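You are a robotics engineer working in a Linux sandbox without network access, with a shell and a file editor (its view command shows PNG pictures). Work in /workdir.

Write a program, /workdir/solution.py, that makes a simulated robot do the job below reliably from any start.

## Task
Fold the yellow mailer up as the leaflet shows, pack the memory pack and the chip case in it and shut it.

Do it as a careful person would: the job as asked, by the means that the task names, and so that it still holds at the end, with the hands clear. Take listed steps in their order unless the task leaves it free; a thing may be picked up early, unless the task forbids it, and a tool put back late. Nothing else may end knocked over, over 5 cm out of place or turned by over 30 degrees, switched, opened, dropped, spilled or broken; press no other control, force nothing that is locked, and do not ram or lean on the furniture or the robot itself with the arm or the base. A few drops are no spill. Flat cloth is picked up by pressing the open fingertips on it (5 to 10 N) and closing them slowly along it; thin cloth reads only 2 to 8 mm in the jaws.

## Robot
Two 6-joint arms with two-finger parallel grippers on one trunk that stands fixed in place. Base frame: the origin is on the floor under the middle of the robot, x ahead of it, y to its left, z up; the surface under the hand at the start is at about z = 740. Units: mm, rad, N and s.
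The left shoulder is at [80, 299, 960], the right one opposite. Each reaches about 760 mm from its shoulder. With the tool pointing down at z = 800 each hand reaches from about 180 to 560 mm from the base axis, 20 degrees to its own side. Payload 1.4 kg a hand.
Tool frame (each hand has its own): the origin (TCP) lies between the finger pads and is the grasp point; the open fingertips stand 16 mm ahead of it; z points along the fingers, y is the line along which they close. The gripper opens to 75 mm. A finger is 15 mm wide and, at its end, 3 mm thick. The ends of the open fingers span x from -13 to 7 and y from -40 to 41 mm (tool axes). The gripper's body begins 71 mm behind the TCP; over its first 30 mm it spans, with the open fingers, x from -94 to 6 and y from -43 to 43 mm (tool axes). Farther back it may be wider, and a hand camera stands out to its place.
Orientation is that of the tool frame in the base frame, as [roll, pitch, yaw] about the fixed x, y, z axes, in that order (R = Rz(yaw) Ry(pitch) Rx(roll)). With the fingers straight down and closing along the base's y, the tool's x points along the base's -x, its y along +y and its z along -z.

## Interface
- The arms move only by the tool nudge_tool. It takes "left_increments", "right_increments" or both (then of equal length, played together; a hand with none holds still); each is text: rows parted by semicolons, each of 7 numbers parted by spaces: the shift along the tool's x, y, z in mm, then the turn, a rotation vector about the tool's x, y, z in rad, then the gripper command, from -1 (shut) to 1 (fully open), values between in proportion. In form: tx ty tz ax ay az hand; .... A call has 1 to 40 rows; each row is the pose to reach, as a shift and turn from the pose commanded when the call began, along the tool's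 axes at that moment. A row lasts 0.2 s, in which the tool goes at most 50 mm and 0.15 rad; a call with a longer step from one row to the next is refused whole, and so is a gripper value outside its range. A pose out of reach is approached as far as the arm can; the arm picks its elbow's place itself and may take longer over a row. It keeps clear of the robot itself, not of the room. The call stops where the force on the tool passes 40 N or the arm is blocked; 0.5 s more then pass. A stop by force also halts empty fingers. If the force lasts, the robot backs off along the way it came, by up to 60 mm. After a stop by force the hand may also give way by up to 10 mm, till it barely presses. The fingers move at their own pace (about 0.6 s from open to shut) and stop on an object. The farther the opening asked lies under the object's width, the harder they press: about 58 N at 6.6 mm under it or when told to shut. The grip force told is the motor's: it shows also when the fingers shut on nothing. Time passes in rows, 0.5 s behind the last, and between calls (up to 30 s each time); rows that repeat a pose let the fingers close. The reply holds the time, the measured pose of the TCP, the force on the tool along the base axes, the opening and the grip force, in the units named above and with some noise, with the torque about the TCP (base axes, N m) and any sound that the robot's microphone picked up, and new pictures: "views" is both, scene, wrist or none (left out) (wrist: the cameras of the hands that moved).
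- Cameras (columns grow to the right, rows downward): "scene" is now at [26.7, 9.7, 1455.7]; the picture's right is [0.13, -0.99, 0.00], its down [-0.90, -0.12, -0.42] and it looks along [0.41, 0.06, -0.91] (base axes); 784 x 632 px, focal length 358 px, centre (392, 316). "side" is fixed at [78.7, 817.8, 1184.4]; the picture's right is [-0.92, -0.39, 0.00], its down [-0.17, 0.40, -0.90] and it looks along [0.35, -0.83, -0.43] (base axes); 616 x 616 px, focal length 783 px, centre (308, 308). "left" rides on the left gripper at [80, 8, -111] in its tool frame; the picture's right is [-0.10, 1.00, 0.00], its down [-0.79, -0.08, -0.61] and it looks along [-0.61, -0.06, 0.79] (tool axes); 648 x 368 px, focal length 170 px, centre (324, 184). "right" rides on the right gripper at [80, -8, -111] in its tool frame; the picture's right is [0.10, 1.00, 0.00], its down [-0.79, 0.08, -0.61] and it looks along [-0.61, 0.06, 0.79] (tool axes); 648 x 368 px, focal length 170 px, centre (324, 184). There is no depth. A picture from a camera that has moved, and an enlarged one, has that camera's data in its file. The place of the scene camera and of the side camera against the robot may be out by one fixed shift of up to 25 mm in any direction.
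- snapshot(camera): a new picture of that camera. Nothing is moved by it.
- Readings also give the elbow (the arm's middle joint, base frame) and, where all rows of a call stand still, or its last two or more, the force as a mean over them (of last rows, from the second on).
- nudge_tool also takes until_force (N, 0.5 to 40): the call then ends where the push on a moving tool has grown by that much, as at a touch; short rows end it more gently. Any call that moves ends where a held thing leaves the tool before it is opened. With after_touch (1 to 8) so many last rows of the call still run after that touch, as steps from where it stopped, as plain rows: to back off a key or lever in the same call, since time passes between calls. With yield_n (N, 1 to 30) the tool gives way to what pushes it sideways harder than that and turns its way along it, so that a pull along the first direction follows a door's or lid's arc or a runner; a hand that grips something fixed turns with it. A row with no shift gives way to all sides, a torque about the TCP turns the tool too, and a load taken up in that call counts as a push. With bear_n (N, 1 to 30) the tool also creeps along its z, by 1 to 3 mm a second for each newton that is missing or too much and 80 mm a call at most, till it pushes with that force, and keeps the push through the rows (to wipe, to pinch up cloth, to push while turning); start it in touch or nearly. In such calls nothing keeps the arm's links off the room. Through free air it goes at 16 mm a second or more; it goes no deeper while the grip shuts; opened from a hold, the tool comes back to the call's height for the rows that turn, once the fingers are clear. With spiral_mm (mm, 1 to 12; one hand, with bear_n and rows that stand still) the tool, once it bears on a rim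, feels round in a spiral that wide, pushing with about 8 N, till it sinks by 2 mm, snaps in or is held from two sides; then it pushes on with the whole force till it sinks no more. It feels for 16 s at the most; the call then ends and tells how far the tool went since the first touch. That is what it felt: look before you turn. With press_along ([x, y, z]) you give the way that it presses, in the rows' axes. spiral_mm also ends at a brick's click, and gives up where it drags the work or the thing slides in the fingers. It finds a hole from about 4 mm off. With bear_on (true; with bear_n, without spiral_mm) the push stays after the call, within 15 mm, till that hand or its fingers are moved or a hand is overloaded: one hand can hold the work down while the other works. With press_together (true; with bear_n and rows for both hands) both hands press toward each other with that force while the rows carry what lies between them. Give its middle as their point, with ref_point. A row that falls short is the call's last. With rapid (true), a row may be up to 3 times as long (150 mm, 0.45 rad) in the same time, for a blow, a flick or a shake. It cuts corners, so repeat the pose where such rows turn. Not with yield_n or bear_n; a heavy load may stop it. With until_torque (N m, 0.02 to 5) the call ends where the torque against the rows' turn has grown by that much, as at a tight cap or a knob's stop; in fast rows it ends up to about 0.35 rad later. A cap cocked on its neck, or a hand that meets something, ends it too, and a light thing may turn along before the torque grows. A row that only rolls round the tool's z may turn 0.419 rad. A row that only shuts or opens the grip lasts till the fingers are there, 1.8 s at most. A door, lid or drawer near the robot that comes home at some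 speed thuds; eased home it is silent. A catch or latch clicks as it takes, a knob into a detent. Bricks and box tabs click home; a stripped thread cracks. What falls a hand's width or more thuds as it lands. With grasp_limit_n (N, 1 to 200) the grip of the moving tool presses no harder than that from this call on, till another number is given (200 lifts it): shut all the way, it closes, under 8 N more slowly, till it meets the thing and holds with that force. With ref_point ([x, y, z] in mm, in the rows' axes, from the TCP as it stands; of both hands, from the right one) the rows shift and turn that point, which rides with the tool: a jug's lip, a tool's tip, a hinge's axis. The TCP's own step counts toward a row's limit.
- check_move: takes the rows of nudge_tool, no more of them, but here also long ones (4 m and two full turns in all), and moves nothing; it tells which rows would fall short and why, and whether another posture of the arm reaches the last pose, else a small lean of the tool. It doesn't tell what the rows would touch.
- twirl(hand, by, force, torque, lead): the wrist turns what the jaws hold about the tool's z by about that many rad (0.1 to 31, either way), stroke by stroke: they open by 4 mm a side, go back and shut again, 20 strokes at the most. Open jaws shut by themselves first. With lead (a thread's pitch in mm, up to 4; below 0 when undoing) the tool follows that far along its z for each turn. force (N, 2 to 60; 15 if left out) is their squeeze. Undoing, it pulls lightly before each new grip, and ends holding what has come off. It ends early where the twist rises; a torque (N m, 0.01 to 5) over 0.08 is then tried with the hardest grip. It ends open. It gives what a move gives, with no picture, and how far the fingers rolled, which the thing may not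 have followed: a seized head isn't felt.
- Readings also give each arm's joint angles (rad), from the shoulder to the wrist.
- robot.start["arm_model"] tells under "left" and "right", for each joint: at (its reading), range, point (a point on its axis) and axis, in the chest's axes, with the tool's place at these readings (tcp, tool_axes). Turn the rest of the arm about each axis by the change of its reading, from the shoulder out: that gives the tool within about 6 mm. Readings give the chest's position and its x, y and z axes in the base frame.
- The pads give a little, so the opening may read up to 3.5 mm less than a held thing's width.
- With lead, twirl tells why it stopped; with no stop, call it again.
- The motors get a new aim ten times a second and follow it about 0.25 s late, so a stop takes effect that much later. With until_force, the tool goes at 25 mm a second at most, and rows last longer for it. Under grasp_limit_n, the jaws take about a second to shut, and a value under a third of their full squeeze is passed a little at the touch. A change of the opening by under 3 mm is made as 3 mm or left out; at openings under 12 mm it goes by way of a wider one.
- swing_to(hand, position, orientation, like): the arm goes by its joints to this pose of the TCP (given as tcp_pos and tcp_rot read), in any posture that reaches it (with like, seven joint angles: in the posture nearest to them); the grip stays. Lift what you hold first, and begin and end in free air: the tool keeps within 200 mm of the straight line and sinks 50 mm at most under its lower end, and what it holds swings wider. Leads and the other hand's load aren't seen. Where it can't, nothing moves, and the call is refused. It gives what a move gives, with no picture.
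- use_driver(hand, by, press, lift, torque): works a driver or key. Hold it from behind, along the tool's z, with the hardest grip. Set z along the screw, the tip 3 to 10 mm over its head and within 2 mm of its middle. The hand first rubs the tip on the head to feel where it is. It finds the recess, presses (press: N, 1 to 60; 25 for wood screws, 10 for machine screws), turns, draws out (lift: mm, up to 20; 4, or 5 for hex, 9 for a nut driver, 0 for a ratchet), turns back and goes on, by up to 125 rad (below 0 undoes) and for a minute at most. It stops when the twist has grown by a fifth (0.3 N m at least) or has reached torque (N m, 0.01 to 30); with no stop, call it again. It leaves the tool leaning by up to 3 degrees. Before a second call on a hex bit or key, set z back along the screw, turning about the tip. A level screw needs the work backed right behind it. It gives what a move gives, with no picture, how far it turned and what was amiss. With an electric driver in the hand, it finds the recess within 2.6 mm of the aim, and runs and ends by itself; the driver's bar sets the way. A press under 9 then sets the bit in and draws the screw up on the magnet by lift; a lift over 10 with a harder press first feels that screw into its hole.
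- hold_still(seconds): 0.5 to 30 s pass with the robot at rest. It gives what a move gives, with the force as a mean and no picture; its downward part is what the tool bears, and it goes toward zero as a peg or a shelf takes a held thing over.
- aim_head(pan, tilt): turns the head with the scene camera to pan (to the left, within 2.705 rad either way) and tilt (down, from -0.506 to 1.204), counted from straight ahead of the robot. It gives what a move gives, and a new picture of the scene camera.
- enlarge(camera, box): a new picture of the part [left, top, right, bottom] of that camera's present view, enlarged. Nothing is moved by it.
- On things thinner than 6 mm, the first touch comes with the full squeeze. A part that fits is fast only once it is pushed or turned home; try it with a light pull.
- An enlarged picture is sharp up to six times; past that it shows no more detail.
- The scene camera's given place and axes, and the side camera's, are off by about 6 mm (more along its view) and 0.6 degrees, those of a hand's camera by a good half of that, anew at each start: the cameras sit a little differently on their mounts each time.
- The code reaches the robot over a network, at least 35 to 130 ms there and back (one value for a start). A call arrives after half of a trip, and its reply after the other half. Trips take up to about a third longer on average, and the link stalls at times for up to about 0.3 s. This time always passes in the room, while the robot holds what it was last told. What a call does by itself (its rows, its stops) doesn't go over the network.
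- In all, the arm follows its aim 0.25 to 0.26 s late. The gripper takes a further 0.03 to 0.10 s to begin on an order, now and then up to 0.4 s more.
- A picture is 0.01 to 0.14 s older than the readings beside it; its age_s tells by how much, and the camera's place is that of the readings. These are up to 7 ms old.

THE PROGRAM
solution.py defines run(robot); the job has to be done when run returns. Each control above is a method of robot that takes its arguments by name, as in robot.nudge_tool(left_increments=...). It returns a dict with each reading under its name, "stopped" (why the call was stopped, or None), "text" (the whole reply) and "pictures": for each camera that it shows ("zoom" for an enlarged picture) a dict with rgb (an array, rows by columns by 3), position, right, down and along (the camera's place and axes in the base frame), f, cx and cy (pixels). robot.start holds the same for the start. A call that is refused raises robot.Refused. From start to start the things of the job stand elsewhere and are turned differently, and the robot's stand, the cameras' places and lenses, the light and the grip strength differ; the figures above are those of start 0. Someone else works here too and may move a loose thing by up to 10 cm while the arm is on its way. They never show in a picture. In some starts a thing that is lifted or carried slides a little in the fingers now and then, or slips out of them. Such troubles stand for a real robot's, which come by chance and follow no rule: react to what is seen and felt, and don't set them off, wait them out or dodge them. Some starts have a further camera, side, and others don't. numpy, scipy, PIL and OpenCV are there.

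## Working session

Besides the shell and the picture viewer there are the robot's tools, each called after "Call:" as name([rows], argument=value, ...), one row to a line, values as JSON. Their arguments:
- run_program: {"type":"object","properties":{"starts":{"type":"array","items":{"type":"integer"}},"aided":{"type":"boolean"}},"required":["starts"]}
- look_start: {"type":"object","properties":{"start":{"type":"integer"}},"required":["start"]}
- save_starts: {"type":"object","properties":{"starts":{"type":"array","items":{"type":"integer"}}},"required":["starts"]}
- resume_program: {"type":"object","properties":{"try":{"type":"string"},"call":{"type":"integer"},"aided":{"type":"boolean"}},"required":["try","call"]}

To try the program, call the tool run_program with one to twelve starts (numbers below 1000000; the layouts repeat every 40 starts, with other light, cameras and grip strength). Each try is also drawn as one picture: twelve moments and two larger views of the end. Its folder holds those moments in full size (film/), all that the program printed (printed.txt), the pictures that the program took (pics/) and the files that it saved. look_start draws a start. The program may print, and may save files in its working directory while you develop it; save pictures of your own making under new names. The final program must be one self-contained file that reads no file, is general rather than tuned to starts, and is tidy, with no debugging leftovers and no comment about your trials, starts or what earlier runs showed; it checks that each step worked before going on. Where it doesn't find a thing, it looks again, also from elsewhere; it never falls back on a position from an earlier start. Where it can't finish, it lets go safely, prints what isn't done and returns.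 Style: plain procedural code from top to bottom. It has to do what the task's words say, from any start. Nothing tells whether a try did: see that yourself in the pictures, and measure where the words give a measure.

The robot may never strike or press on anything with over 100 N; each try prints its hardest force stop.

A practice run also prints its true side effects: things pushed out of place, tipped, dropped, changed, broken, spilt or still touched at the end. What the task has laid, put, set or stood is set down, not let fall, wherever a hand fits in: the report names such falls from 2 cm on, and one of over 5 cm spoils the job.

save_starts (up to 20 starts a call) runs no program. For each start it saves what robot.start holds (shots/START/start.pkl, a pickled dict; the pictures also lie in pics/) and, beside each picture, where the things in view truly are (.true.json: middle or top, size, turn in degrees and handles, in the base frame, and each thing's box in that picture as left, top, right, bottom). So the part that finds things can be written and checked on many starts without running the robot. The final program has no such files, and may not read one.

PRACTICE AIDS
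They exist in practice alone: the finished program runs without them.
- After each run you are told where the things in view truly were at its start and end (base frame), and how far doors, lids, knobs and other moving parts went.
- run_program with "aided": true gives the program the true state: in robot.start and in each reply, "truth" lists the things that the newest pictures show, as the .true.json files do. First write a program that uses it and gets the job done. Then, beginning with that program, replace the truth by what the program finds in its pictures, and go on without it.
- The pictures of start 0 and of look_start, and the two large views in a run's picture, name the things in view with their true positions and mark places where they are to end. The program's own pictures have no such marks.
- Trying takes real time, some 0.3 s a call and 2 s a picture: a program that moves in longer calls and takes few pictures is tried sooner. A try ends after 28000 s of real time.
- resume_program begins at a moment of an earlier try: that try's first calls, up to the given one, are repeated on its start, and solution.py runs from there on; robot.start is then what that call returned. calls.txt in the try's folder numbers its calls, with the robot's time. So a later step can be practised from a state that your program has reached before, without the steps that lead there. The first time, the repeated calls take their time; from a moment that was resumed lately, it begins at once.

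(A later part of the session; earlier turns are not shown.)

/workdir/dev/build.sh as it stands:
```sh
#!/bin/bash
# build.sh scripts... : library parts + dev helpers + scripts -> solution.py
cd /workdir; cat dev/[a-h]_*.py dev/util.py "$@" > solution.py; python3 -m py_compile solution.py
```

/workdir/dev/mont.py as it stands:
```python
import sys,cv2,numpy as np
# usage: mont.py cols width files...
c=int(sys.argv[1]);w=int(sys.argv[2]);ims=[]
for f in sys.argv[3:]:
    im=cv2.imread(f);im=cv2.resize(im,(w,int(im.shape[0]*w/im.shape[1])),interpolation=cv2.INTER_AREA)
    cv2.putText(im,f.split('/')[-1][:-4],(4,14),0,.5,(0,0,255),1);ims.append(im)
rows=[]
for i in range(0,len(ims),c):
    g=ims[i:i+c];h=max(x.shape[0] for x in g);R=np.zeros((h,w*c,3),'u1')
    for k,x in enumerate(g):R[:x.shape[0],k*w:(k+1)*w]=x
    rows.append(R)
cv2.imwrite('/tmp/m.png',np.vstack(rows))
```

```bash
cd /workdir; cat dev/c_model.py dev/util.py dev/s1.py dev/x2.py; cat build.sh
```

```text
# ---------------------------------------------------------------- the mailer
# Mailer frame: origin in the middle of the floor, u to the right, v toward the lid, z up.

def both_halves(half):
    return half + [(-u, v) for u, v in half[::-1]]


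def mailer_panels():
    """Each panel's parent, a point of its crease, the way it leads off from there and its flat outline."""
    panels = {
        "floor": (None, None, None, both_halves([(90.8, -51.5), (90.8, 51.5)])),
        "front": ("floor", (0, -51.5), (0, -1), both_halves([(0, -101), (7, -103.5), (10, -110.3), (87.5, -110.3), (87.5, -51.5)])),
        "back": ("floor", (0, 51.5), (0, 1), both_halves([(87.5, 51.5), (87.5, 110.6)])),
        "lid": ("back", (0, 110.6), (0, 1), both_halves([(79.2, 110.6), (79.2, 210.4)])),
        "tuck": ("lid", (0, 210.4), (0, 1), both_halves([(74.7, 210.4), (74.7, 240.6), (72.6, 250.2), (63.9, 259.3), (53.7, 262.2)]))}
    ear = [(87.5, 54.5), (130.3, 54.5), (134.4, 58.6), (134.4, 92.3), (109.5, 106.6), (87.5, 108.3)]
    flaps = {
        "front ear": ("front", 87.5, [(u, -v) for u, v in ear[::-1]]),
        "back ear": ("back", 87.5, ear),
        "wing": ("lid", 79.2, [(79.2, 112.8), (87.9, 114.1), (97.1, 118.1), (107.5, 126.2), (118, 138), (129, 154.5),
                               (129, 185.4), (79.2, 202.9)]),
        "outer": ("floor", 90.8, [(90.8, -52.9), (149.8, -52.9), (149.8, 52.9), (90.8, 52.9)]),
        "top": ("outer", 149.8, [(149.8, -49), (156.5, -49), (156.5, 49), (149.8, 49)]),
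        "inner": ("top", 156.5, [(156.5, -49), (212.9, -45.8), (212.9, -10), (216.5, -9), (216.5, 9), (212.9, 10),
                                 (212.9, 45.8), (156.5, 49)])}
    for hand, side in zip(HANDS, (-1, 1)):
        for name, (parent, u, outline) in flaps.items():
            panels[hand + " " + name] = (parent if parent in panels else hand + " " + parent, (side * u, 0), (side, 0),
                                         [(side * u, v) for u, v in outline[::side]])
    return panels


PANELS = mailer_panels()


def panel_poses(folds):
    """What carries each panel from the flat blank to its place at these folds (degrees), in the mailer frame."""
    poses = {}
    for name, (parent, point, way, _) in PANELS.items():
        poses[name] = np.eye(4) if parent is None else poses[parent] @ about(
            np.array([*point, 0.0]), [way[1], -way[0], 0], np.radians(folds.get(name, 0)))
    return poses
# dev-only helpers: exec'd after the library parts
import pickle,os,sys,time
np.set_printoptions(precision=1,suppress=True,linewidth=200)
def hold(p,z,x):
    z=unit(z);x=unit(np.asarray(x,float)-z*(z@np.asarray(x,float)));return pose(p,np.c_[x,np.cross(z,x),z])
def lean(deg,az):
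    "finger direction when the hand leans deg toward azimuth az (box frame: 0 = +u, 90 = back)"
    a,b=np.radians([deg,az]);return -np.array([np.sin(a)*np.cos(b),np.sin(a)*np.sin(b),np.cos(a)])
def azi(az): return np.array([np.cos(np.radians(az)),np.sin(np.radians(az)),0])
class Spy:
    def __init__(s,r,n=0): s.r=r;s.n=n;s.start=r.start;s.Refused=r.Refused;s.last=None;s.truth={}
    def __getattr__(s,k):
        f=getattr(s.r,k)
        def g(**kw):
            o=f(**kw);s.n+=1;s.last=o
            for t in o.get('truth',[]): s.truth[t['name'].replace('yellow mailer','').strip()]=t
            if k=='nudge_tool':
                s.move=o
                ex=[l for l in o['text'].split('\n') if not l.startswith(('clock','left_','right_','left joints','right joints','chest','head'))]
                if ex: print('   call',s.n,ex)
            return o
        return g
def save(name):
    R=world['robot'];w={k:v for k,v in world.items() if k!='robot'}
    pickle.dump((arms,w,R.n,{k:v for k,v in R.start.items()}),open(f'ck_{name}.pkl','wb'));print('checkpoint',name,'call',R.n)
def load(robot,path):
    a,w,n,st=pickle.load(open('/workdir/runs/'+path,'rb'));arms.update(a);world.update(w);world['robot']=Spy(robot,n);world['robot'].start=st
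    for a in arms.values(): a['push']=np.r_[a.get('push',NO_PUSH),0,0,0][:6]
    return world['robot']
def report(*hs):
    for h in hs:
        a=arms[h];B=inverse(world['box']);m=world['robot'].move
        print('   ',h,'goal',(B@tip_at(a,a['goal']))[:3,3],'is',(B@tip(h))[:3,3],'F',B[:3,:3]@m[h+'_contact_force'],'f',B[:3,:3]@felt(h),'gap',a['gap'],'clr %d'%clearance(arms['left']['q'],arms['right']['q']))
def truth(cam='side',zoom=True,show=None,size=170):
    R=world['robot'];R.truth={}
    if zoom:
        p=R.start['pictures'][cam] if cam=='side' else world['scene']
        c=world['box'][:3,3]+[20,0,50];zoom_on(cam,p,inverse(reported_camera(p)),c+size*np.array([[1,0,0],[-1,0,0],[0,1,0],[0,-1,0],[0,0,.6]]),0)
    else: R.snapshot(camera=cam)
    sh=lambda n:''.join(w[0] for w in n.split()) if n!='lid' else n
    t=R.truth.get('')
    print('  T%d'%R.n,(t['centre'],t['yaw'],t['tilt']) if t else '',' '.join('%s=%g'%(sh(n),t['now']) for n,t in sorted(R.truth.items()) if 'now' in t and abs(t['now'])>.4))
def mirror(T): return np.diag([-1.,1,1,1])@T@np.diag([1.,-1,1,1])
def hand_pts(hand,gapmm):
    "spheres in the fingertip frame"
    s=1 if hand=='left' else -1;S=[]
    for sg in(1,-1):
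        for z,x0,th in[(-1.5,-4,3),(-8,-10,3.5),(-16,-19,4.5),(-26,-28,5.5),(-36,-37,8),(-46,-47,12),(-56,-58,15),(-66,-88,18),(-75,-88,19)]:
            for x in np.linspace(x0,5.5-th/2,max(2,int((5-x0)/8)+1)): S.append((x,sg*(gapmm/2+th/2),z,th/2))
    for x in np.linspace(-78,-4,5):
        for y in(-33,-11,11,33): S.append((x,y,-97,12))
    S+=[(-44,0,-125,30),(-44,0,-150,30),(-85,0,-125,14),(88,8*s,-137,18)]+[(x,5*s,-145,7) for x in(0,20,40,60)]
    return np.array(S,float)
def spheres(hand,q,gapmm=None):
    a=arms[hand];T=np.eye(4);P=[];A=[]
    for ax,pt,an in zip(a['axes'],a['points'],q-a['at']):
        P.append(carry(T,pt));A.append(T[:3,:3]@ax);T=T@about(pt,ax,an)
    T=T@a['tcp']@TIP
    h=hand_pts(hand,(a['grip']+1)*37.5 if gapmm is None else gapmm);S=[(*p,r) for p,r in zip(carry(T,h[:,:3]),h[:,3])]
    W=P[4]-A[4]*((P[4]-P[3])@A[4]);o=unit(P[4]-W)
    S+=[(*(W+o*55),33),(*(W+o*68),28),(*W,32),(*(W+T[:3,2]*30),30),(*P[3],38),(*((P[3]+W)/2),33)]
    S+=[(*(P[3]+(P[2]-P[3])*t+[0,0,35*t]),36) for t in np.linspace(.15,1,7)]
    return np.array(S)
def clearance(ql,qr,gl=None,gr=None):
    a=spheres('left',ql,gl);b=spheres('right',qr,gr)
    return (np.linalg.norm(a[:,None,:3]-b[None,:,:3],axis=2)-a[:,None,3]-b[None,:,3]).min()
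def base_clear(h,q):
    s=spheres(h,q);d=np.maximum(np.c_[s[:,0]-BASE[0],s[:,2]-BASE[1],BASE[2]-s[:,2]],0);return (np.linalg.norm(d,axis=1)-s[:,3]).min()
BASE=(153,837,795)
def closeup(p,size=25,cam='side'):
    R=world['robot'];R.truth={};pic=R.start['pictures'][cam] if cam=='side' else world['scene']
    if cam+' cam' not in world:
        C=reported_camera(pic);T=fit_blank(snapshot(cam),inverse(C)@world['box'],(25,18,12,8,4,3,2));world[cam+' cam']=C if T is None else world['box']@inverse(T)
    z=zoom_on(cam,pic,inverse(world[cam+' cam']),carry(world['box'],np.array(p)+size*np.vstack([np.eye(3),-np.eye(3)])),0)
    sh=lambda n:''.join(w[0] for w in n.split()) if n!='lid' else n
    print('  Z%d'%R.n,' '.join('%s=%g'%(sh(n),t['now']) for n,t in sorted(R.truth.items()) if 'now' in t and abs(t['now'])>.2))
    return z
def fb(*f,at=(0,0,0)): R=world['box'][:3,:3];return np.r_[R@np.array(f,float),R@np.cross(at,f)]
def felt(h):
    a=arms[h];T,J=joint_chain(a,a['q']+a['offsets']);r=T[:3,:3]@TIP[:3,3];Jt=J[:3]+np.cross(J[3:].T,r).T
    e=(a['command']-a['q']-SAG-0.7*FRICTION*a['slack'])/FRICTION
    return np.linalg.lstsq(Jt.T/(STIFFNESS*FRICTION)[:,None],e,rcond=None)[0]
def truebox():
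    sys.path.insert(0,'/workdir/dev');import vis0
    R=world['robot'];R.truth={};R.snapshot(camera='scene');R.snapshot(camera='side') if 'side' in R.start['pictures'] else 0
    B=vis0.truepose(list(R.truth.values()));print('  box',B[:3,3],'%.1f'%np.degrees(yaw_of(B)),'moved',(inverse(world['box'])@B)[:2,3],'%.1f'%np.degrees(yaw_of(inverse(world['box'])@B)));return B
def H(p,ln=0,az=0,cam=-90): return world['box']@hold(p,lean(ln,az),azi(cam))
def relax(*hs):
    for h in hs:
        a=arms[h];a['goal']=a['q'];a['slack']=np.zeros(6)
def up(d=40,*hs,**kw):
    move(**{h:[pose([0,0,d])@tip_at(arms[h],arms[h]['goal'])] for h in hs},**kw)
def drag(goal,N=12,speed=50,ln=10,az=45,uu=125,g=SHUT,cam=-90):
    B=world['box']
    P=dict(left=np.array([-uu,0,1.4]),right=np.array([uu,0,1.4]))
    T={h:H(P[h],ln,-180+az if h=='left' else -az,-180-cam if h=='left' else cam) for h in HANDS}
    move(grips=dict(left=g,right=g),**{h:[pose([0,0,40])@T[h],pose([0,0,10])@T[h]] for h in HANDS})
    move(30,**{h:[T[h],(T[h],fb(0,0,-N))] for h in HANDS})
    way={h:[] for h in HANDS}
    for t in (.1,1):
        for h in HANDS:
            p=carry(blend(B,goal,t),P[h]);d=unit(p-carry(blend(B,goal,t-.01),P[h]))
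            way[h].append((pose(p,T[h][:3,:3]),np.r_[.6*N*d+[0,0,-N],0,0,0]))
    move(speed,**way)
    relax(*HANDS);up(40,*HANDS)
    world['box']=truebox()
def pin(h,T,N=18,z=40):
    move(**{h:[pose([0,0,z])@T,pose([0,0,8])@T]});move(30,**{h:[T,(T,fb(0,0,-N))]})
def ang(name):
    R=world['robot'];return R.truth[name]['now'] if name in R.truth else None
def VZ(a): a=np.radians(a);return np.array([0,-np.cos(a),np.sin(a)])
def Z(p=(0,0,50),s=150): return closeup(list(p),s)
def G(mm): return mm/37.5-1
def finger(p,ln,az,cam,g,low=True):
    "pose that puts the lower (or upper) finger's pad end at p"
    T=H(p,ln,az,cam);s=np.sign(T[2,1])*(1 if low else -1);return T@pose([0,s*g/2,0])
def insist(*hs,n=3,within=1.5):
    for _ in range(n):
        off=[h for h in hs if np.linalg.norm(gap(tip_at(arms[h],arms[h]['goal']),tip(h))[:3])>within]
        if not off: return
        for h in off: a=arms[h];a['trim']=a['trim']+(a['goal']-a['q'])
        play({h:[(arms[h]['goal'],arms[h]['push'])] for h in off})
def untrim(*hs):
    for h in hs: arms[h]['trim']=np.zeros(6)
def truebox():
    "floor pose from the truth of the parts in view (any folding)"
    R=world['robot'];R.truth={};R.snapshot(camera='scene')
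    if 'side' in R.start['pictures']: R.snapshot(camera='side')
    P={'front wall':(0,-51.5),'back wall':(0,51.5),'left outer wall':(-90.8,0),'right outer wall':(90.8,0)}
    a=[(*P[n],) for n in P if n in R.truth]+[(0,0)];b=[R.truth[n]['pivot'][:2] for n in P if n in R.truth]+[R.truth['']['centre'][:2]]
    y=np.radians(R.truth['']['yaw'])
    f=least_squares(lambda x:np.r_[(carry(flat_pose(*x),np.c_[a,np.zeros(len(a))])[:,:2]-b).ravel(),(x[2]-y)*60],[*b[-1],y])
    B=flat_pose(*f.x);print('  box',B[:3,3],'%.1f'%np.degrees(yaw_of(B)),'tilt',R.truth['']['tilt'],'moved',(inverse(world['box'])@B)[:2,3],'%.1f'%np.degrees(yaw_of(inverse(world['box'])@B)),'res %.1f'%np.abs(f.fun).max());return B
TN={'front':'front wall','back':'back wall','lid':'lid','tuck':'tuck flap'}
for _h in HANDS: TN.update({_h+' front ear':_h+' front ear',_h+' back ear':_h+' back ear',_h+' wing':_h+' lid wing',_h+' outer':_h+' outer wall',_h+' top':_h+' wall top',_h+' inner':_h+' inner wall'})
def boxclear(T,g,folds,hand='right',n=3):
    "smallest distances of the hand (fingertip pose T, world) to the panels"
    h=hand_pts(hand,g);P=carry(inverse(world['box'])@T,h[:,:3]);out=[]
    for name,M in panel_poses(folds).items():
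        p=carry(inverse(M),P);poly=np.array(PANELS[name][3],np.float32)
        d=np.array([max(0,-cv2.pointPolygonTest(poly,(float(a),float(b)),True)) for a,b in p[:,:2]])
        D=np.hypot(d,p[:,2])-h[:,3]-1.4;i=D.argmin();out.append((D[i],name,-h[i,2]))
    D=P[:,2]+1.4-h[:,3];out.append((D.min(),'table',-h[D.argmin(),2]))
    return ' '.join('%s:%d@%d'%(''.join(w[0] for w in nm.split()) if ' ' in nm else nm,d,z) for d,nm,z in sorted(out)[:n])
BACK=np.array([0,51.5,0]);FRONT=np.array([0,-51.5,0])
def shift(T,*d): return pose(world['box'][:3,:3]@np.array(d,float))@T
def lift_front(N=10):
    u=np.array([24,0,0]);g=60;at=np.array([0,-g/2,-3])
    L=H([6,94,1.4],28,135,-150)
    pad=lambda p:H(p,5,-90,0)@pose([0,-g/2,0])
    A=lambda a,N,Ft:(pad(u+BACK+161.8*VZ(a)+[0,0,-1.4]),fb(*(N*(-VZ(a+4*min(a/15,1))+[-.04,0,0])+Ft*VZ(a+90)),at=at))
    T=pad([24,-117,-1.4])
    move(left=[shift(L,0,0,40),shift(L,0,0,8)],right=[shift(T,0,0,40),shift(T,0,0,8)],grips=dict(left=SHUT,right=G(g)))
    move(30,left=[L,(L,fb(0,0,-16))],right=[T,(T,fb(0,0,-3,at=at))])
    move(30,right=[A(0,N,-3)],left=[(L,fb(0,-4,-16))]);report(*HANDS)
    move(70,right=[A(0,N,0),A(5,N,.8),A(10,N,1.6),A(15,N,2.2),A(25,N,2.2),A(35,N-1,2),A(45,N-2,1.8)]);report(*HANDS);Z()
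    move(70,right=[A(35,5,1),A(25,2,0),A(22,0,0),shift(A(22,0,0)[0],0,-15,0)],left=[(L,fb(0,0,-16))]);Z()
    P=lambda a,w,s=38:H(np.array([45,0,0])+BACK+103*VZ(a)+s*VZ(w),90-w,-90,0)
    move(right=[shift(P(16,38),0,-25,35),shift(P(16,38),0,-25,-5),P(16,38)],grips=dict(right=OPEN));Z()
    grip(right=SHUT);report('right');Z()
    if arms['right']['gap']<.5: raise Trouble('missed')
    lever=lambda a,w:(P(a,w),fb(*2.1*VZ(a+90)))
    move(60,right=[lever(30,40),lever(45,46),lever(60,54),lever(76,68),lever(92,84)]);report('right');Z();robot_wait(2)
    move(60,right=[lever(76,72),lever(62,64),P(52,60)]);Z()
    move(left=[L,shift(L,-15,0,25),shift(L,-110,10,110)]);Z()
    bend=lambda a,w:(P(a,w),fb(0,0,-2.9,at=-103*VZ(a)-38*VZ(w)))
    move(60,right=[bend(40,62),bend(28,66),bend(16,74),bend(8,80),bend(1,90)]);report('right');Z()
    move(left=[pose([330,300,900],np.diag([-1.,1,-1]))])
    B=world['box'];goal=flat_pose(380,0,-np.pi/2);way=[]
    for t in np.linspace(.25,1,4): world['box']=blend(B,goal,t);way.append(P(1,90))
    move(80,right=way+[(P(0,90),fb(0,0,-1))]);report('right');Z()
    move(80,right=[P(0,75),(P(0,58),fb(0,0,-1))]);world['box']=truebox()
    L=H([-50,13,1.4],28,180,-120);move(left=[shift(L,-60,0,80),shift(L,0,0,40),shift(L,0,0,8)]);move(30,left=[L,(L,fb(0,0,-15))])
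    grip(right=G(40));move(right=[P(0,58,80),shift(P(0,58,80),120,0,30)]);Z()
def robot_wait(s): take_readings(world['robot'].hold_still(seconds=s))
def overfold_front():
    F=lambda w,s=50,f=0:(H(np.array([55,-51.5,0])+s*VZ(w)+4.5*VZ(w-90),20,-10,0),fb(*(f*VZ(w+90))))
    move(right=[shift(F(35)[0],0,0,45)],grips=dict(right=SHUT));move(right=[F(35)])
    move(60,right=[F(55),F(75,f=1),F(90,f=2),F(105,f=3),F(120,f=3.5),F(135,f=3.5)]);report('right');Z();insist('right');report('right');Z()
    robot_wait(4);untrim('right')
    move(60,right=[F(x) for x in(120,100,80,65)]);up(60,'right');Z()
def unpin(h,d=100): relax(h);up(d,h)
def W(a,u,r,d,ln=45,az=0,f=0):
    return H(np.array([u,51.5,0])+r*VZ(180-a)+d*VZ(270-a),ln,az,-90),fb(*(f*VZ(90-a)))
def overfold_back(a0=45):
    move(right=[shift(W(a0,165,108,26,58,-10)[0],20,-70,50),W(a0,165,108,26,58,-10)],grips=dict(right=SHUT))
    L=H([-138,-18,1.4],28,180,-90);unpin('left',70);pin('left',L,16,70)
    move(80,right=[W(a0,58,108,22,58,-10)]);Z()
    move(60,right=[W(58,56,108,14,56,-5,f=.7),W(70,54,108,10,52,0,f=1)]);report('right');Z()
    move(60,right=[W(85,50,112,7,48,10,f=1.3),W(100,40,120,7,az=12,f=1.5),W(115,40,120,7,az=12,f=1.5),W(128,40,120,7,az=12,f=1.5),W(138,40,120,7,az=12,f=1.5)]);report('right');Z()
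    robot_wait(4);Z()
    move(60,right=[W(a,40,120,7,az=12) for a in(125,110,95)]+[W(78,50,112,10,az=0),W(78,160,112,10,az=-5)]);Z()
    move(right=[H([170,-60,130],20,0,-20)])
def ear_point(front,e,rho,s,off,w=80):
    "right side; point off mm behind the ear at fold e"
    sg=-1 if front else 1;up_=VZ(w)*[1,-sg,1];n=VZ(w+90)*[1,-sg,1];e=np.radians(e);U=np.array([1.,0,0])
    return np.array([87.5,sg*51.5,0])+s*up_+rho*(np.cos(e)*U+np.sin(e)*n)-off*(np.cos(e)*n-np.sin(e)*U),np.cos(e)*n-np.sin(e)*U
def EF(e,f=0,off=6):
    p,d=ear_point(True,e,34,18,off,76);az=np.interp(e,[0,60,120,160],[-28,-12,0,0])
    return H(p,46,az,az*.5),fb(*(f*d))
def EB(e,f=0,off=6):
    p,d=ear_point(False,e,34,22,off,74)
    return H(p,55,np.interp(e,[30,100],[0,-20]),-95),fb(*(f*d))
def EC(e,f=0,off=6):
    p,d=ear_point(False,e,34,22,off,74)
    return H(p,np.interp(e,[110,160],[46,38]),np.interp(e,[110,160],[-32,-50]),-18),fb(*(f*d))
def front_ear():
    move(right=[shift(EF(0,off=20)[0],20,0,70),EF(0,off=20)],grips=dict(right=SHUT))
    for es in((0,15,30,45),(60,75,90),(105,120,135),(150,160)):
        move(60,right=[EF(e,1.1) for e in es]);report('right');Z([80,-30,30],70)
    robot_wait(4)
    move(60,right=[EF(e) for e in(140,120,100,85)]);move(right=[shift(EF(85)[0],50,0,20)]);Z([80,-30,30],70)
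def back_ear():
    move(right=[shift(EB(0,off=20)[0],45,-60,20),shift(EB(0,off=20)[0],45,0,10),EB(0,off=20)])
    for es in((0,15,30,45),(60,75,90,105)):
        move(60,right=[EB(e,1.1) for e in es]);report('right');Z([80,30,30],70)
    move(right=[EB(80),EB(50),shift(EB(50)[0],45,-10,10),shift(EC(45,off=12)[0],45,-10,10),EC(45,off=12)]);Z([80,30,30],70)
    for es in((60,75,90),(105,120,135),(150,160)):
        move(60,right=[EC(e,1) for e in es]);report('right');Z([80,30,30],70)
    robot_wait(4)
    move(60,right=[EC(e) for e in(140,120,100,85)]);move(right=[shift(EC(85)[0],50,0,20)]);Z([80,30,30],70)
def pin2(): unpin('left',75);pin('left',H([-50,5,1.4],28,-155,180),15,75)
def run(robot):
    robot=load(robot,'047_start3/ck_flat.pkl')
    drag(flat_pose(385,-20,np.radians(-42)));save('flat')
    lift_front();save('a')
    overfold_front();save('b')
    overfold_back();pin2();world['box']=truebox();save('d')
    front_ear();save('e');back_ear();save('f')cat: build.sh: No such file or directory
```

```bash
cd /workdir; cat dev/b_cal.py dev/x1.py dev/off.py dev/dry.py dev/build.sh; cat /tmp/t.py; ls runs | tail -5; ls runs/050_start3 runs/050_start3/pics | head -80
```

```text
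# ---------------------------------------------------------------- pictures

OUTLINE = [  # free edges of the flat blank's right half, card on the left of each run
    [(10, -110.3), (87.5, -110.3)],
    [(87.5, -108.3), (109.5, -106.6), (134.4, -92.3), (134.4, -58.6), (130.3, -54.5)],
    [(134, -52.9), (149.8, -52.9)], [(149.8, -49), (212.9, -45.8), (212.9, -10.5)],
    [(212.9, 10.5), (212.9, 45.8), (149.8, 49)], [(149.8, 52.9), (134, 52.9)],
    [(130.3, 54.5), (134.4, 58.6), (134.4, 92.3), (109.5, 106.6), (87.5, 108.3)],
    [(80, 112.8), (87.9, 114.1), (97.1, 118.1), (107.5, 126.2), (118, 138), (129, 154.5), (129, 185.4), (80, 202.9)],
    [(74.7, 210.4), (74.7, 240.6), (72.6, 250.2), (63.9, 259.3), (53.7, 262.2), (0, 262.2)],
    [(81.6, -10.8), (81.6, 10.8), (86.2, 10.8), (86.2, -10.8), (81.6, -10.8)]]


def reported_camera(picture):
    axes = np.c_[picture["right"], picture["down"], picture["along"]]
    return pose(picture["position"], Rotation.from_matrix(axes).as_matrix())


def project(picture, to_camera, points):
    p = carry(to_camera, points)
    return p[..., :2] / np.maximum(p[..., 2:], 1) * picture["f"] + [picture["cx"] - 0.5, picture["cy"] - 0.5]


def sample(image, pixels, outside=np.nan):
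    return map_coordinates(image, [pixels[..., 1], pixels[..., 0]], order=1, cval=outside)


def yellowness(rgb):
    rgb = rgb.astype(np.float32)
    return np.minimum(rgb[..., 0], 1.2 * rgb[..., 1]) - rgb[..., 2]


def outline_points():
    points, tangents = [], []
    for run_ in OUTLINE:
        for a, b in zip(np.array(run_), np.array(run_[1:])):
            count = max(1, int(np.linalg.norm(b - a) / 4))
            for side in (1, -1):
                for t in (np.arange(count) + 0.5) / count:
                    points.append([*((a + t * (b - a)) * [side, 1]), CARD / 2])
                    tangents.append([*(unit(b - a) * [1, side]), 0])
    return np.array(points), np.array(tangents)


def search_blank(picture, camera):
    """The flat blank's rough pose: its shape is tried at every place and turn on the table."""
    step, half = 5.0, 60
    xs, ys = np.arange(-150, 1000, step), np.arange(-650, 650, step)
    grid = np.stack(np.broadcast_arrays(xs[:, None], ys, TABLE_Z + CARD), -1)
    rgb = picture["rgb"]
    level = yellowness(rgb) / (rgb.max(2) + 20.0)
    score = np.clip((level - 0.3) * 8, -1, 1) * (rgb.max(2) > 70)
    table = sample(score, project(picture, inverse(camera), grid), 0).astype(np.float32)
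    edge = np.vstack(OUTLINE[:-1])
    edge = np.vstack([edge, edge[::-1] * [-1, 1]])
    best = (-np.inf, None)
    for yaw in np.radians(np.arange(0, 360, 4)):
        shape = np.zeros((2 * half + 1, 2 * half + 1), np.uint8)
        corners = edge @ spin([0, 0, yaw])[:2, :2].T / step + half
        cv2.fillPoly(shape, [np.round(corners[:, ::-1]).astype(np.int32)], 1)
        kernel = 2.0 * shape - cv2.dilate(shape, np.ones((9, 9), np.uint8))
        _, value, _, (j, i) = cv2.minMaxLoc(cv2.matchTemplate(table, kernel.astype(np.float32), cv2.TM_CCORR))
        best = max(best, (value, flat_pose(xs[i + half], ys[j + half], yaw)), key=lambda item: item[0])
    return best[1]


def fit_blank(picture, to_camera, reaches):
    """Refine the flat blank's pose in the camera's frame on its outline; None if it does not fit."""
    points, tangents = outline_points()
    yellow = cv2.GaussianBlur(yellowness(picture["rgb"]), (0, 0), 0.7)
    light = picture["rgb"].max(2).astype(np.float32)
    for reach in reaches:
        pixels = project(picture, to_camera, points)
        along = project(picture, to_camera, points + 0.1 * tangents) - pixels
        normals = along[:, ::-1] * [-1, 1] / (np.linalg.norm(along, axis=1)[:, None] + 1e-9)
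        offsets = np.arange(-reach - 1, reach + 1.01, 0.5)
        profile = sample(yellow, pixels[:, None] + offsets[:, None] * normals[:, None])
        good = np.isfinite(profile).all(1)
        drop, offsets = np.nan_to_num(profile[:, :-4] - profile[:, 4:]), offsets[2:-2]
        best = np.argmax(drop * (1 - 0.5 * (offsets / reach) ** 2), 1)
        peak = drop[np.arange(len(drop)), best]
        weight = np.clip(drop - 0.6 * peak[:, None], 0, None) * (np.abs(offsets - offsets[best, None]) < 2.1)
        found = pixels + normals * ((weight * offsets).sum(1) / (weight.sum(1) + 1e-9))[:, None]
        good &= (peak > 20) & (sample(light, found + 6 * normals, 0) > 60)
        if good.sum() < 80:
            return None

        def misfit(x):
            moved = project(picture, to_camera @ twist(x), points[good])
            return np.r_[((moved - found[good]) * normals[good]).sum(1), x[3:] * 3 * reach]

        fit = least_squares(misfit, np.zeros(6), loss="cauchy", f_scale=reach / 6, x_scale=[1] * 3 + [0.01] * 3)
        to_camera = to_camera @ twist(fit.x)
    return to_camera if np.mean(np.abs(fit.fun) < 0.5) > 0.7 else None


def zoom_on(camera_name, picture, to_camera, points, margin):
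    """An enlarged picture of these points."""
    pixels = project(picture, to_camera, points)
    size = np.array(picture["rgb"].shape[1::-1])
    low, high = pixels.min(0) - margin, pixels.max(0) + margin
    half = size / 2 * np.clip(np.max((high - low) / size), 1 / 6, 1)
    middle = np.clip((low + high) / 2, half, size - half)
    box = [int(x) for x in np.r_[middle - half, middle + half]]
    return world["robot"].enlarge(camera=camera_name, box=box)["pictures"]["zoom"]


def snapshot(camera_name):
    return world["robot"].snapshot(camera=camera_name)["pictures"][camera_name]


# ---------------------------------------------------------------- calibration

def fit_arm(arm):
    """Fit the arm's joint offsets, its base and its camera's mount to what it has seen and touched."""
    spread = np.r_[[0.06] * 6, [20] * 3, [0.01] * 3, [4] * 3, [0.007] * 3]

    def model(y):
        x = y * spread
        return dict(offsets=x[:6], base=twist(x[6:12]), mount=arm["bracket"] @ twist(x[12:]))

    def misfit(y):
        trial = {**arm, **model(y)}
        seen = [gap(T, tip_at(trial, q) @ trial["mount"]) * [1, 1, 1, 200, 200, 200] for q, T in arm["sightings"]]
        felt = [2 * (tip_at(trial, q)[2, 3] - height) for q, height in arm["touches"]]
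        return np.concatenate(seen + [felt, 0.6 * y])

    fit = least_squares(misfit, np.zeros(18), loss="soft_l1", f_scale=1.5)
    arm.update(model(fit.x))
    return fit.fun[:6 * len(arm["sightings"])].reshape(-1, 6)


def sight_blank(hand):
    """Measure the hand's true pose against the flat blank and add it to the arm's calibration."""
    arm = arms[hand]
    picture = snapshot(hand)
    camera = tip(hand) @ arm["mount"]
    to_camera = None
    if arm["sightings"]:
        to_camera = fit_blank(picture, inverse(camera) @ world["box"], (14, 10, 6, 4, 3, 2))
    if to_camera is None:
        to_camera = fit_blank(picture, inverse(camera) @ search_blank(picture, camera), (25, 18, 12, 8, 4, 3, 2))
    if to_camera is None:
        return False
    arm["sightings"].append((arm["q"], world["box"] @ inverse(to_camera)))
    arm["misfit"] = fit_arm(arm)
    return True
def run(robot):
    robot=Spy(robot);set_up_arms(robot)
    D=np.diag([-1.,1,-1])
    swing(left=pose([300,420,930],D),right=pose([300,-420,930],D))
    r=robot.aim_head(pan=0,tilt=1.1);p=r['pictures']['scene'];world['scene']=p;C=reported_camera(p)
    M=search_blank(p,C)
    z=zoom_on('scene',p,inverse(C)@M,outline_points()[0],15)
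    T=fit_blank(z,inverse(C)@M,(25,18,12,8,4,3,2));M=C@T
    sys.path.insert(0,'/workdir/dev');import vis0
    world['box']=B=vis0.truepose(list(robot.truth.values()));print(B[:3,3],np.degrees(yaw_of(B)))
    world['scene camera']=B@inverse(T)
    P=[([120,-20,130],0,0,-90),([130,20,90],25,0,-30),([120,-40,70],35,-70,-90),([100,60,110],20,-45,0),([150,-60,70],40,0,-90),([110,120,100],30,-60,-120),([150,0,60],40,-70,0),([100,0,120],15,0,-140),([100,0,70],45,-30,-30)]
    for i,(p,ln,az,cam) in enumerate(P):
        T=hold(p,lean(ln,az),azi(cam))
        swing(right=B@T,left=B@mirror(T),grips=dict(left=SHUT,right=SHUT))
        robot.hold_still(seconds=.5);take_readings(robot.last)
        for h in HANDS:
            pre=tip(h);ok=sight_blank(h)
            if ok: d=gap(arms[h]['sightings'][-1][1]@inverse(arms[h]['mount']),pre);print(i,h,'predict err',d[:3],np.degrees(d[3:]))
            else: print(i,h,'FAILED')
    for h in HANDS: print(np.sqrt((arms[h]['misfit']**2).mean(0)),np.degrees(arms[h]['offsets']),arms[h]['mount'][:3,3])
    for p,ln,az,cam in (([120,0],0,0,-90),([100,-20],30,-70,-90),([110,20],30,0,-30)):
        H=lambda z:hold([*p,z],lean(ln,az),azi(cam))
        swing(right=B@H(50),left=B@mirror(H(50)))
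        move(right=[B@H(8)],left=[B@mirror(H(8))]);move(30,right=[B@H(-6)],left=[B@mirror(H(-6))]);report(*HANDS)
        for h in HANDS:
            T=tip(h);low=abs(T[2,0])*4+abs(T[2,1])*2.5;print(low);arms[h]['touches'].append((arms[h]['q'],TABLE_Z+CARD+low))
        move(right=[B@H(50)],left=[B@mirror(H(50))])
    for h in HANDS: fit_arm(arms[h]);print(arms[h]['mount'][:3,3],[tip_at(arms[h],q)[2,3]-z for q,z in arms[h]['touches']])
    T=hold([120,-20,100],lean(15,0),azi(-90))
    swing(right=B@T,left=B@mirror(T))
    save('cal')
    L=lambda p:B@hold(p,lean(30,180),azi(-90))
    move(left=[L([0,10,40]),L([0,10,5])]);move(30,left=[L([0,10,-20])]);report('left')
    save('pin')
    R=lambda v,z,ln=10:B@hold([35,v,z],lean(ln,-20),azi(0))
    move(right=[R(-120,60),R(-120,8)]);report('right')
    move(30,right=[R(-120,-5)]);report('right')
    def arc(a,r=45,off=5): a=np.radians(a);return R(-51.5-r*np.cos(a)-off*np.sin(a),r*np.sin(a)-off*np.cos(a))
    move(60,right=[R(-95,-5),R(-95,5),arc(30,42,0)]);report('right');truth()
    move(60,right=[arc(45,40,0),arc(60)]);report('right');truth()
exec(open('/workdir/dev/lib.py').read())
class _R: pass
load(_R.__new__(_R) if 0 else type('r',(),dict(start={},Refused=Exception))(),'028_start3/ck_a.pkl')
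world['box']=flat_pose(375,0,-np.pi/2)
Q0=np.array([0.3,0.6,1.5,0.8,1.57,0.0])
def chk(left=None,right=None,gl=0,gr=0):
    q={h:joints_for(arms[h],T,Q0) for h,T in(('left',left),('right',right)) if T is not None}
    s=' '.join('%s:%s'%(h[0],'NO' if x is None else 'base%d j3=%.1f j6=%d'%(base_clear(h,x),x[2],np.degrees(x[5]))) for h,x in q.items())
    if len(q)==2 and all(x is not None for x in q.values()): s+=' clr %d'%clearance(q['left'],q['right'],gl,gr)
    return s
def cmdq(h,step):
    T,push=step if isinstance(step,tuple) else (step,NO_PUSH);a=arms[h]
    q=joints_for(a,T,Q0)
    if q is None: return None
    F,J=joint_chain(a,q+a['offsets']);return q+J.T@np.r_[push[:3],push[3:]+np.cross(F[:3,:3]@TIP[:3,3],push[:3])]/STIFFNESS
def chkc(left,right,gl=0,gr=0):
    a,b=cmdq('left',left),cmdq('right',right)
    if a is None or b is None: return -99
    return int(clearance(a,b,gl,gr))
def bc(T,g,folds,hand='right',skip=(),zmin=0):
    h=hand_pts(hand,g);h=h[-h[:,2]>=zmin];P=carry(inverse(world['box'])@T,h[:,:3]);best=(P[:,2]+1.4-h[:,3]).min() if 'table' not in skip else 99
    for name,M in panel_poses(folds).items():
        if name in skip: continue
        p=carry(inverse(M),P);near=np.abs(p[:,2])-h[:,3]-1.4<best
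        if not near.any(): continue
        poly=np.array(PANELS[name][3],np.float32)
        d=np.array([max(0,-cv2.pointPolygonTest(poly,(float(a),float(b)),True)) for a,b in p[near,:2]])
        best=min(best,(np.hypot(d,p[near,2])-h[near,3]-1.4).min())
    return best
def reach(h,T,m=12):
    "margin of reach: elbow angle at the box shifted by m away, base clearance at the box shifted near"
    q=joints_for(arms[h],pose([m,0,0])@T,Q0);q2=joints_for(arms[h],pose([-m,0,0])@T,Q0)
    return None if q is None or q2 is None else (round(q[2],2),int(base_clear(h,q2)))
# dry run: exec after off.py and the scripts; checks reach and clearances along the paths
import inspect
LOG=[]
class Fake:
    n=0;truth={};start={'pictures':{}};Refused=Exception
    def hold_still(s,seconds): return {}
world['robot']=Fake()
FOLDS={}
def play(paths,grips={},rest=1,**o):
    count=max(len(p) for p in paths.values());worst=[999,999,9]
    for h in paths: arms[h]['grip']=grips.get(h,arms[h]['grip'])
    for i in range(count):
        for h,p in paths.items():
            a=arms[h];q,push=p[min(i,len(p)-1)];T,J=joint_chain(a,q+a['offsets'])
            a.update(goal=q,q=q,push=push,gap=2.5,command=q+J.T@np.r_[push[:3],push[3:]+np.cross(T[:3,:3]@TIP[:3,3],push[:3])]/STIFFNESS)
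            worst[1]=min(worst[1],base_clear(h,a['command']));worst[2]=min(worst[2],a['command'][2])
        worst[0]=min(worst[0],clearance(arms['left']['command'],arms['right']['command']),clearance(arms['left']['q'],arms['right']['q'])+8)
    f=[x for x in inspect.stack() if x.function not in('play','move','pin','up','unpin','swing','grip')][0]
    if worst[0]<42 or worst[1]<22 or worst[2]<.55: print('  !',f.function,f.lineno,list(paths),'clr %d base %d j3 %.2f'%tuple(worst))
    LOG.append(count*.2+.9)
def _no(*a,**k): return None
Z=report=insist=settle=save=closeup=_no
def truebox(): return world['box']
def begin(x,y,yaw):
    world['box']=flat_pose(x,y,np.radians(yaw));LOG.clear()
    for h,s in zip(HANDS,(1,-1)):
        q=joints_for(arms[h],pose([330,250*s,900],np.diag([-1.,1,-1])),Q0);arms[h].update(q=q,goal=q,command=q,push=NO_PUSH,grip=SHUT)
#!/bin/bash
# build.sh scripts... : library parts + dev helpers + scripts -> solution.py
cd /workdir; cat dev/[a-h]_*.py dev/util.py "$@" > solution.py; python3 -m py_compile solution.py
for f in('off','s1','dry'): exec(compile(open('/workdir/dev/%s.py'%f).read(),f,'exec')) if f!='off' else exec(open('/workdir/dev/off.py').read())
for x,y,yaw in((390,0,-90),(400,10,-87),(380,-10,-93)):
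    print(x,y,yaw);begin(x-5,y-20,yaw+48);lift_front();world['box']=flat_pose(x,y,np.radians(yaw));overfold_front();overfold_back();pin2();front_ear();back_ear();print(sum(LOG))
print(boxclear(H([-50,13,1.4],28,180,-120),0,dict(back=50,front=58),'left',4))
046_start3
047_start3
048_start3
049_start3
050_start3
runs/050_start3:
calls.txt
ck_a.pkl
ck_b.pkl
ck_d.pkl
ck_e.pkl
ck_f.pkl
ck_flat.pkl
film
film.png
pics
printed.txt
solution.py

runs/050_start3/pics:
106_side.json
106_side.png
112_scene.json
112_scene.png
113_side.json
113_side.png
119_side.json
119_side.png
120_zoom.json
120_zoom.png
123_zoom.json
123_zoom.png
125_zoom.json
125_zoom.png
127_zoom.json
127_zoom.png
130_zoom.json
130_zoom.png
133_zoom.json
133_zoom.png
135_zoom.json
135_zoom.png
138_zoom.json
138_zoom.png
141_zoom.json
141_zoom.png
143_scene.json
143_scene.png
144_side.json
144_side.png
150_zoom.json
150_zoom.png
154_zoom.json
154_zoom.png
158_zoom.json
158_zoom.png
163_zoom.json
163_zoom.png
170_zoom.json
170_zoom.png
172_zoom.json
172_zoom.png
175_zoom.json
175_zoom.png
177_zoom.json
177_zoom.png
179_zoom.json
179_zoom.png
185_scene.json
185_scene.png
186_side.json
186_side.png
189_zoom.json
189_zoom.png
191_zoom.json
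191_zoom.png
193_zoom.json
193_zoom.png
195_zoom.json
195_zoom.png
200_zoom.json
200_zoom.png
203_zoom.json
203_zoom.png
205_zoom.json
```

View /workdir/start0/pics/000_side.png

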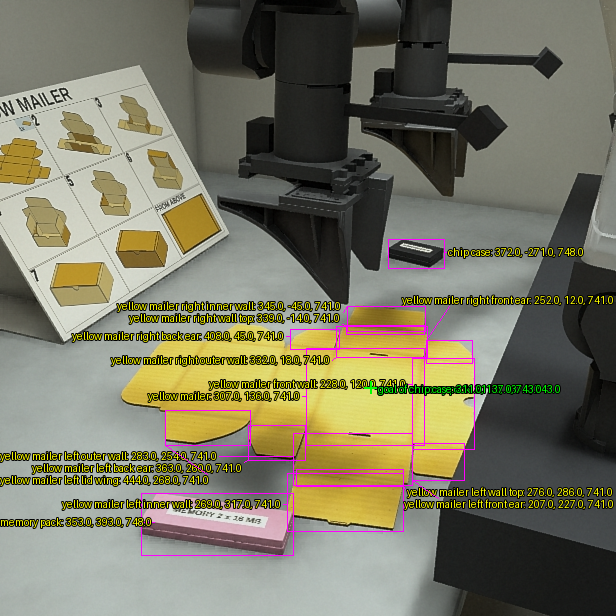

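```bash
cd /workdir; cat dev/zs.sh dev/p.sh; ls runs/050_start3/pics | grep zoom.png | wc -l; dev/zs.sh 050 -12 100 4 400
```

```text
#!/bin/bash
# zs.sh RUN from to [cols width]: montage of the zoom pictures number from..to (in order, 1-based, negative = from end)
cd /workdir; F=$(python3 -c "
import glob,sys
f=sorted(glob.glob('runs/$1*/pics/*_zoom.png'));print(' '.join(f[$2:$3]))")
python3 dev/mont.py ${4:-3} ${5:-420} $F
#!/bin/bash
# p.sh [from-pattern]: printed output of the newest run, without tiny angles
cd /workdir; d=$(ls -d runs/* | tail -1); echo $d
sed -n "/${1:-.}/,\$p" $d/printed.txt | sed -E 's/ [a-z]+=-?[012](\.[0-9])?\b//g; s/ [a-z]+=-?[012](\.[0-9])?\b//g; s/  +/ /g' | cut -c1-170
30
```

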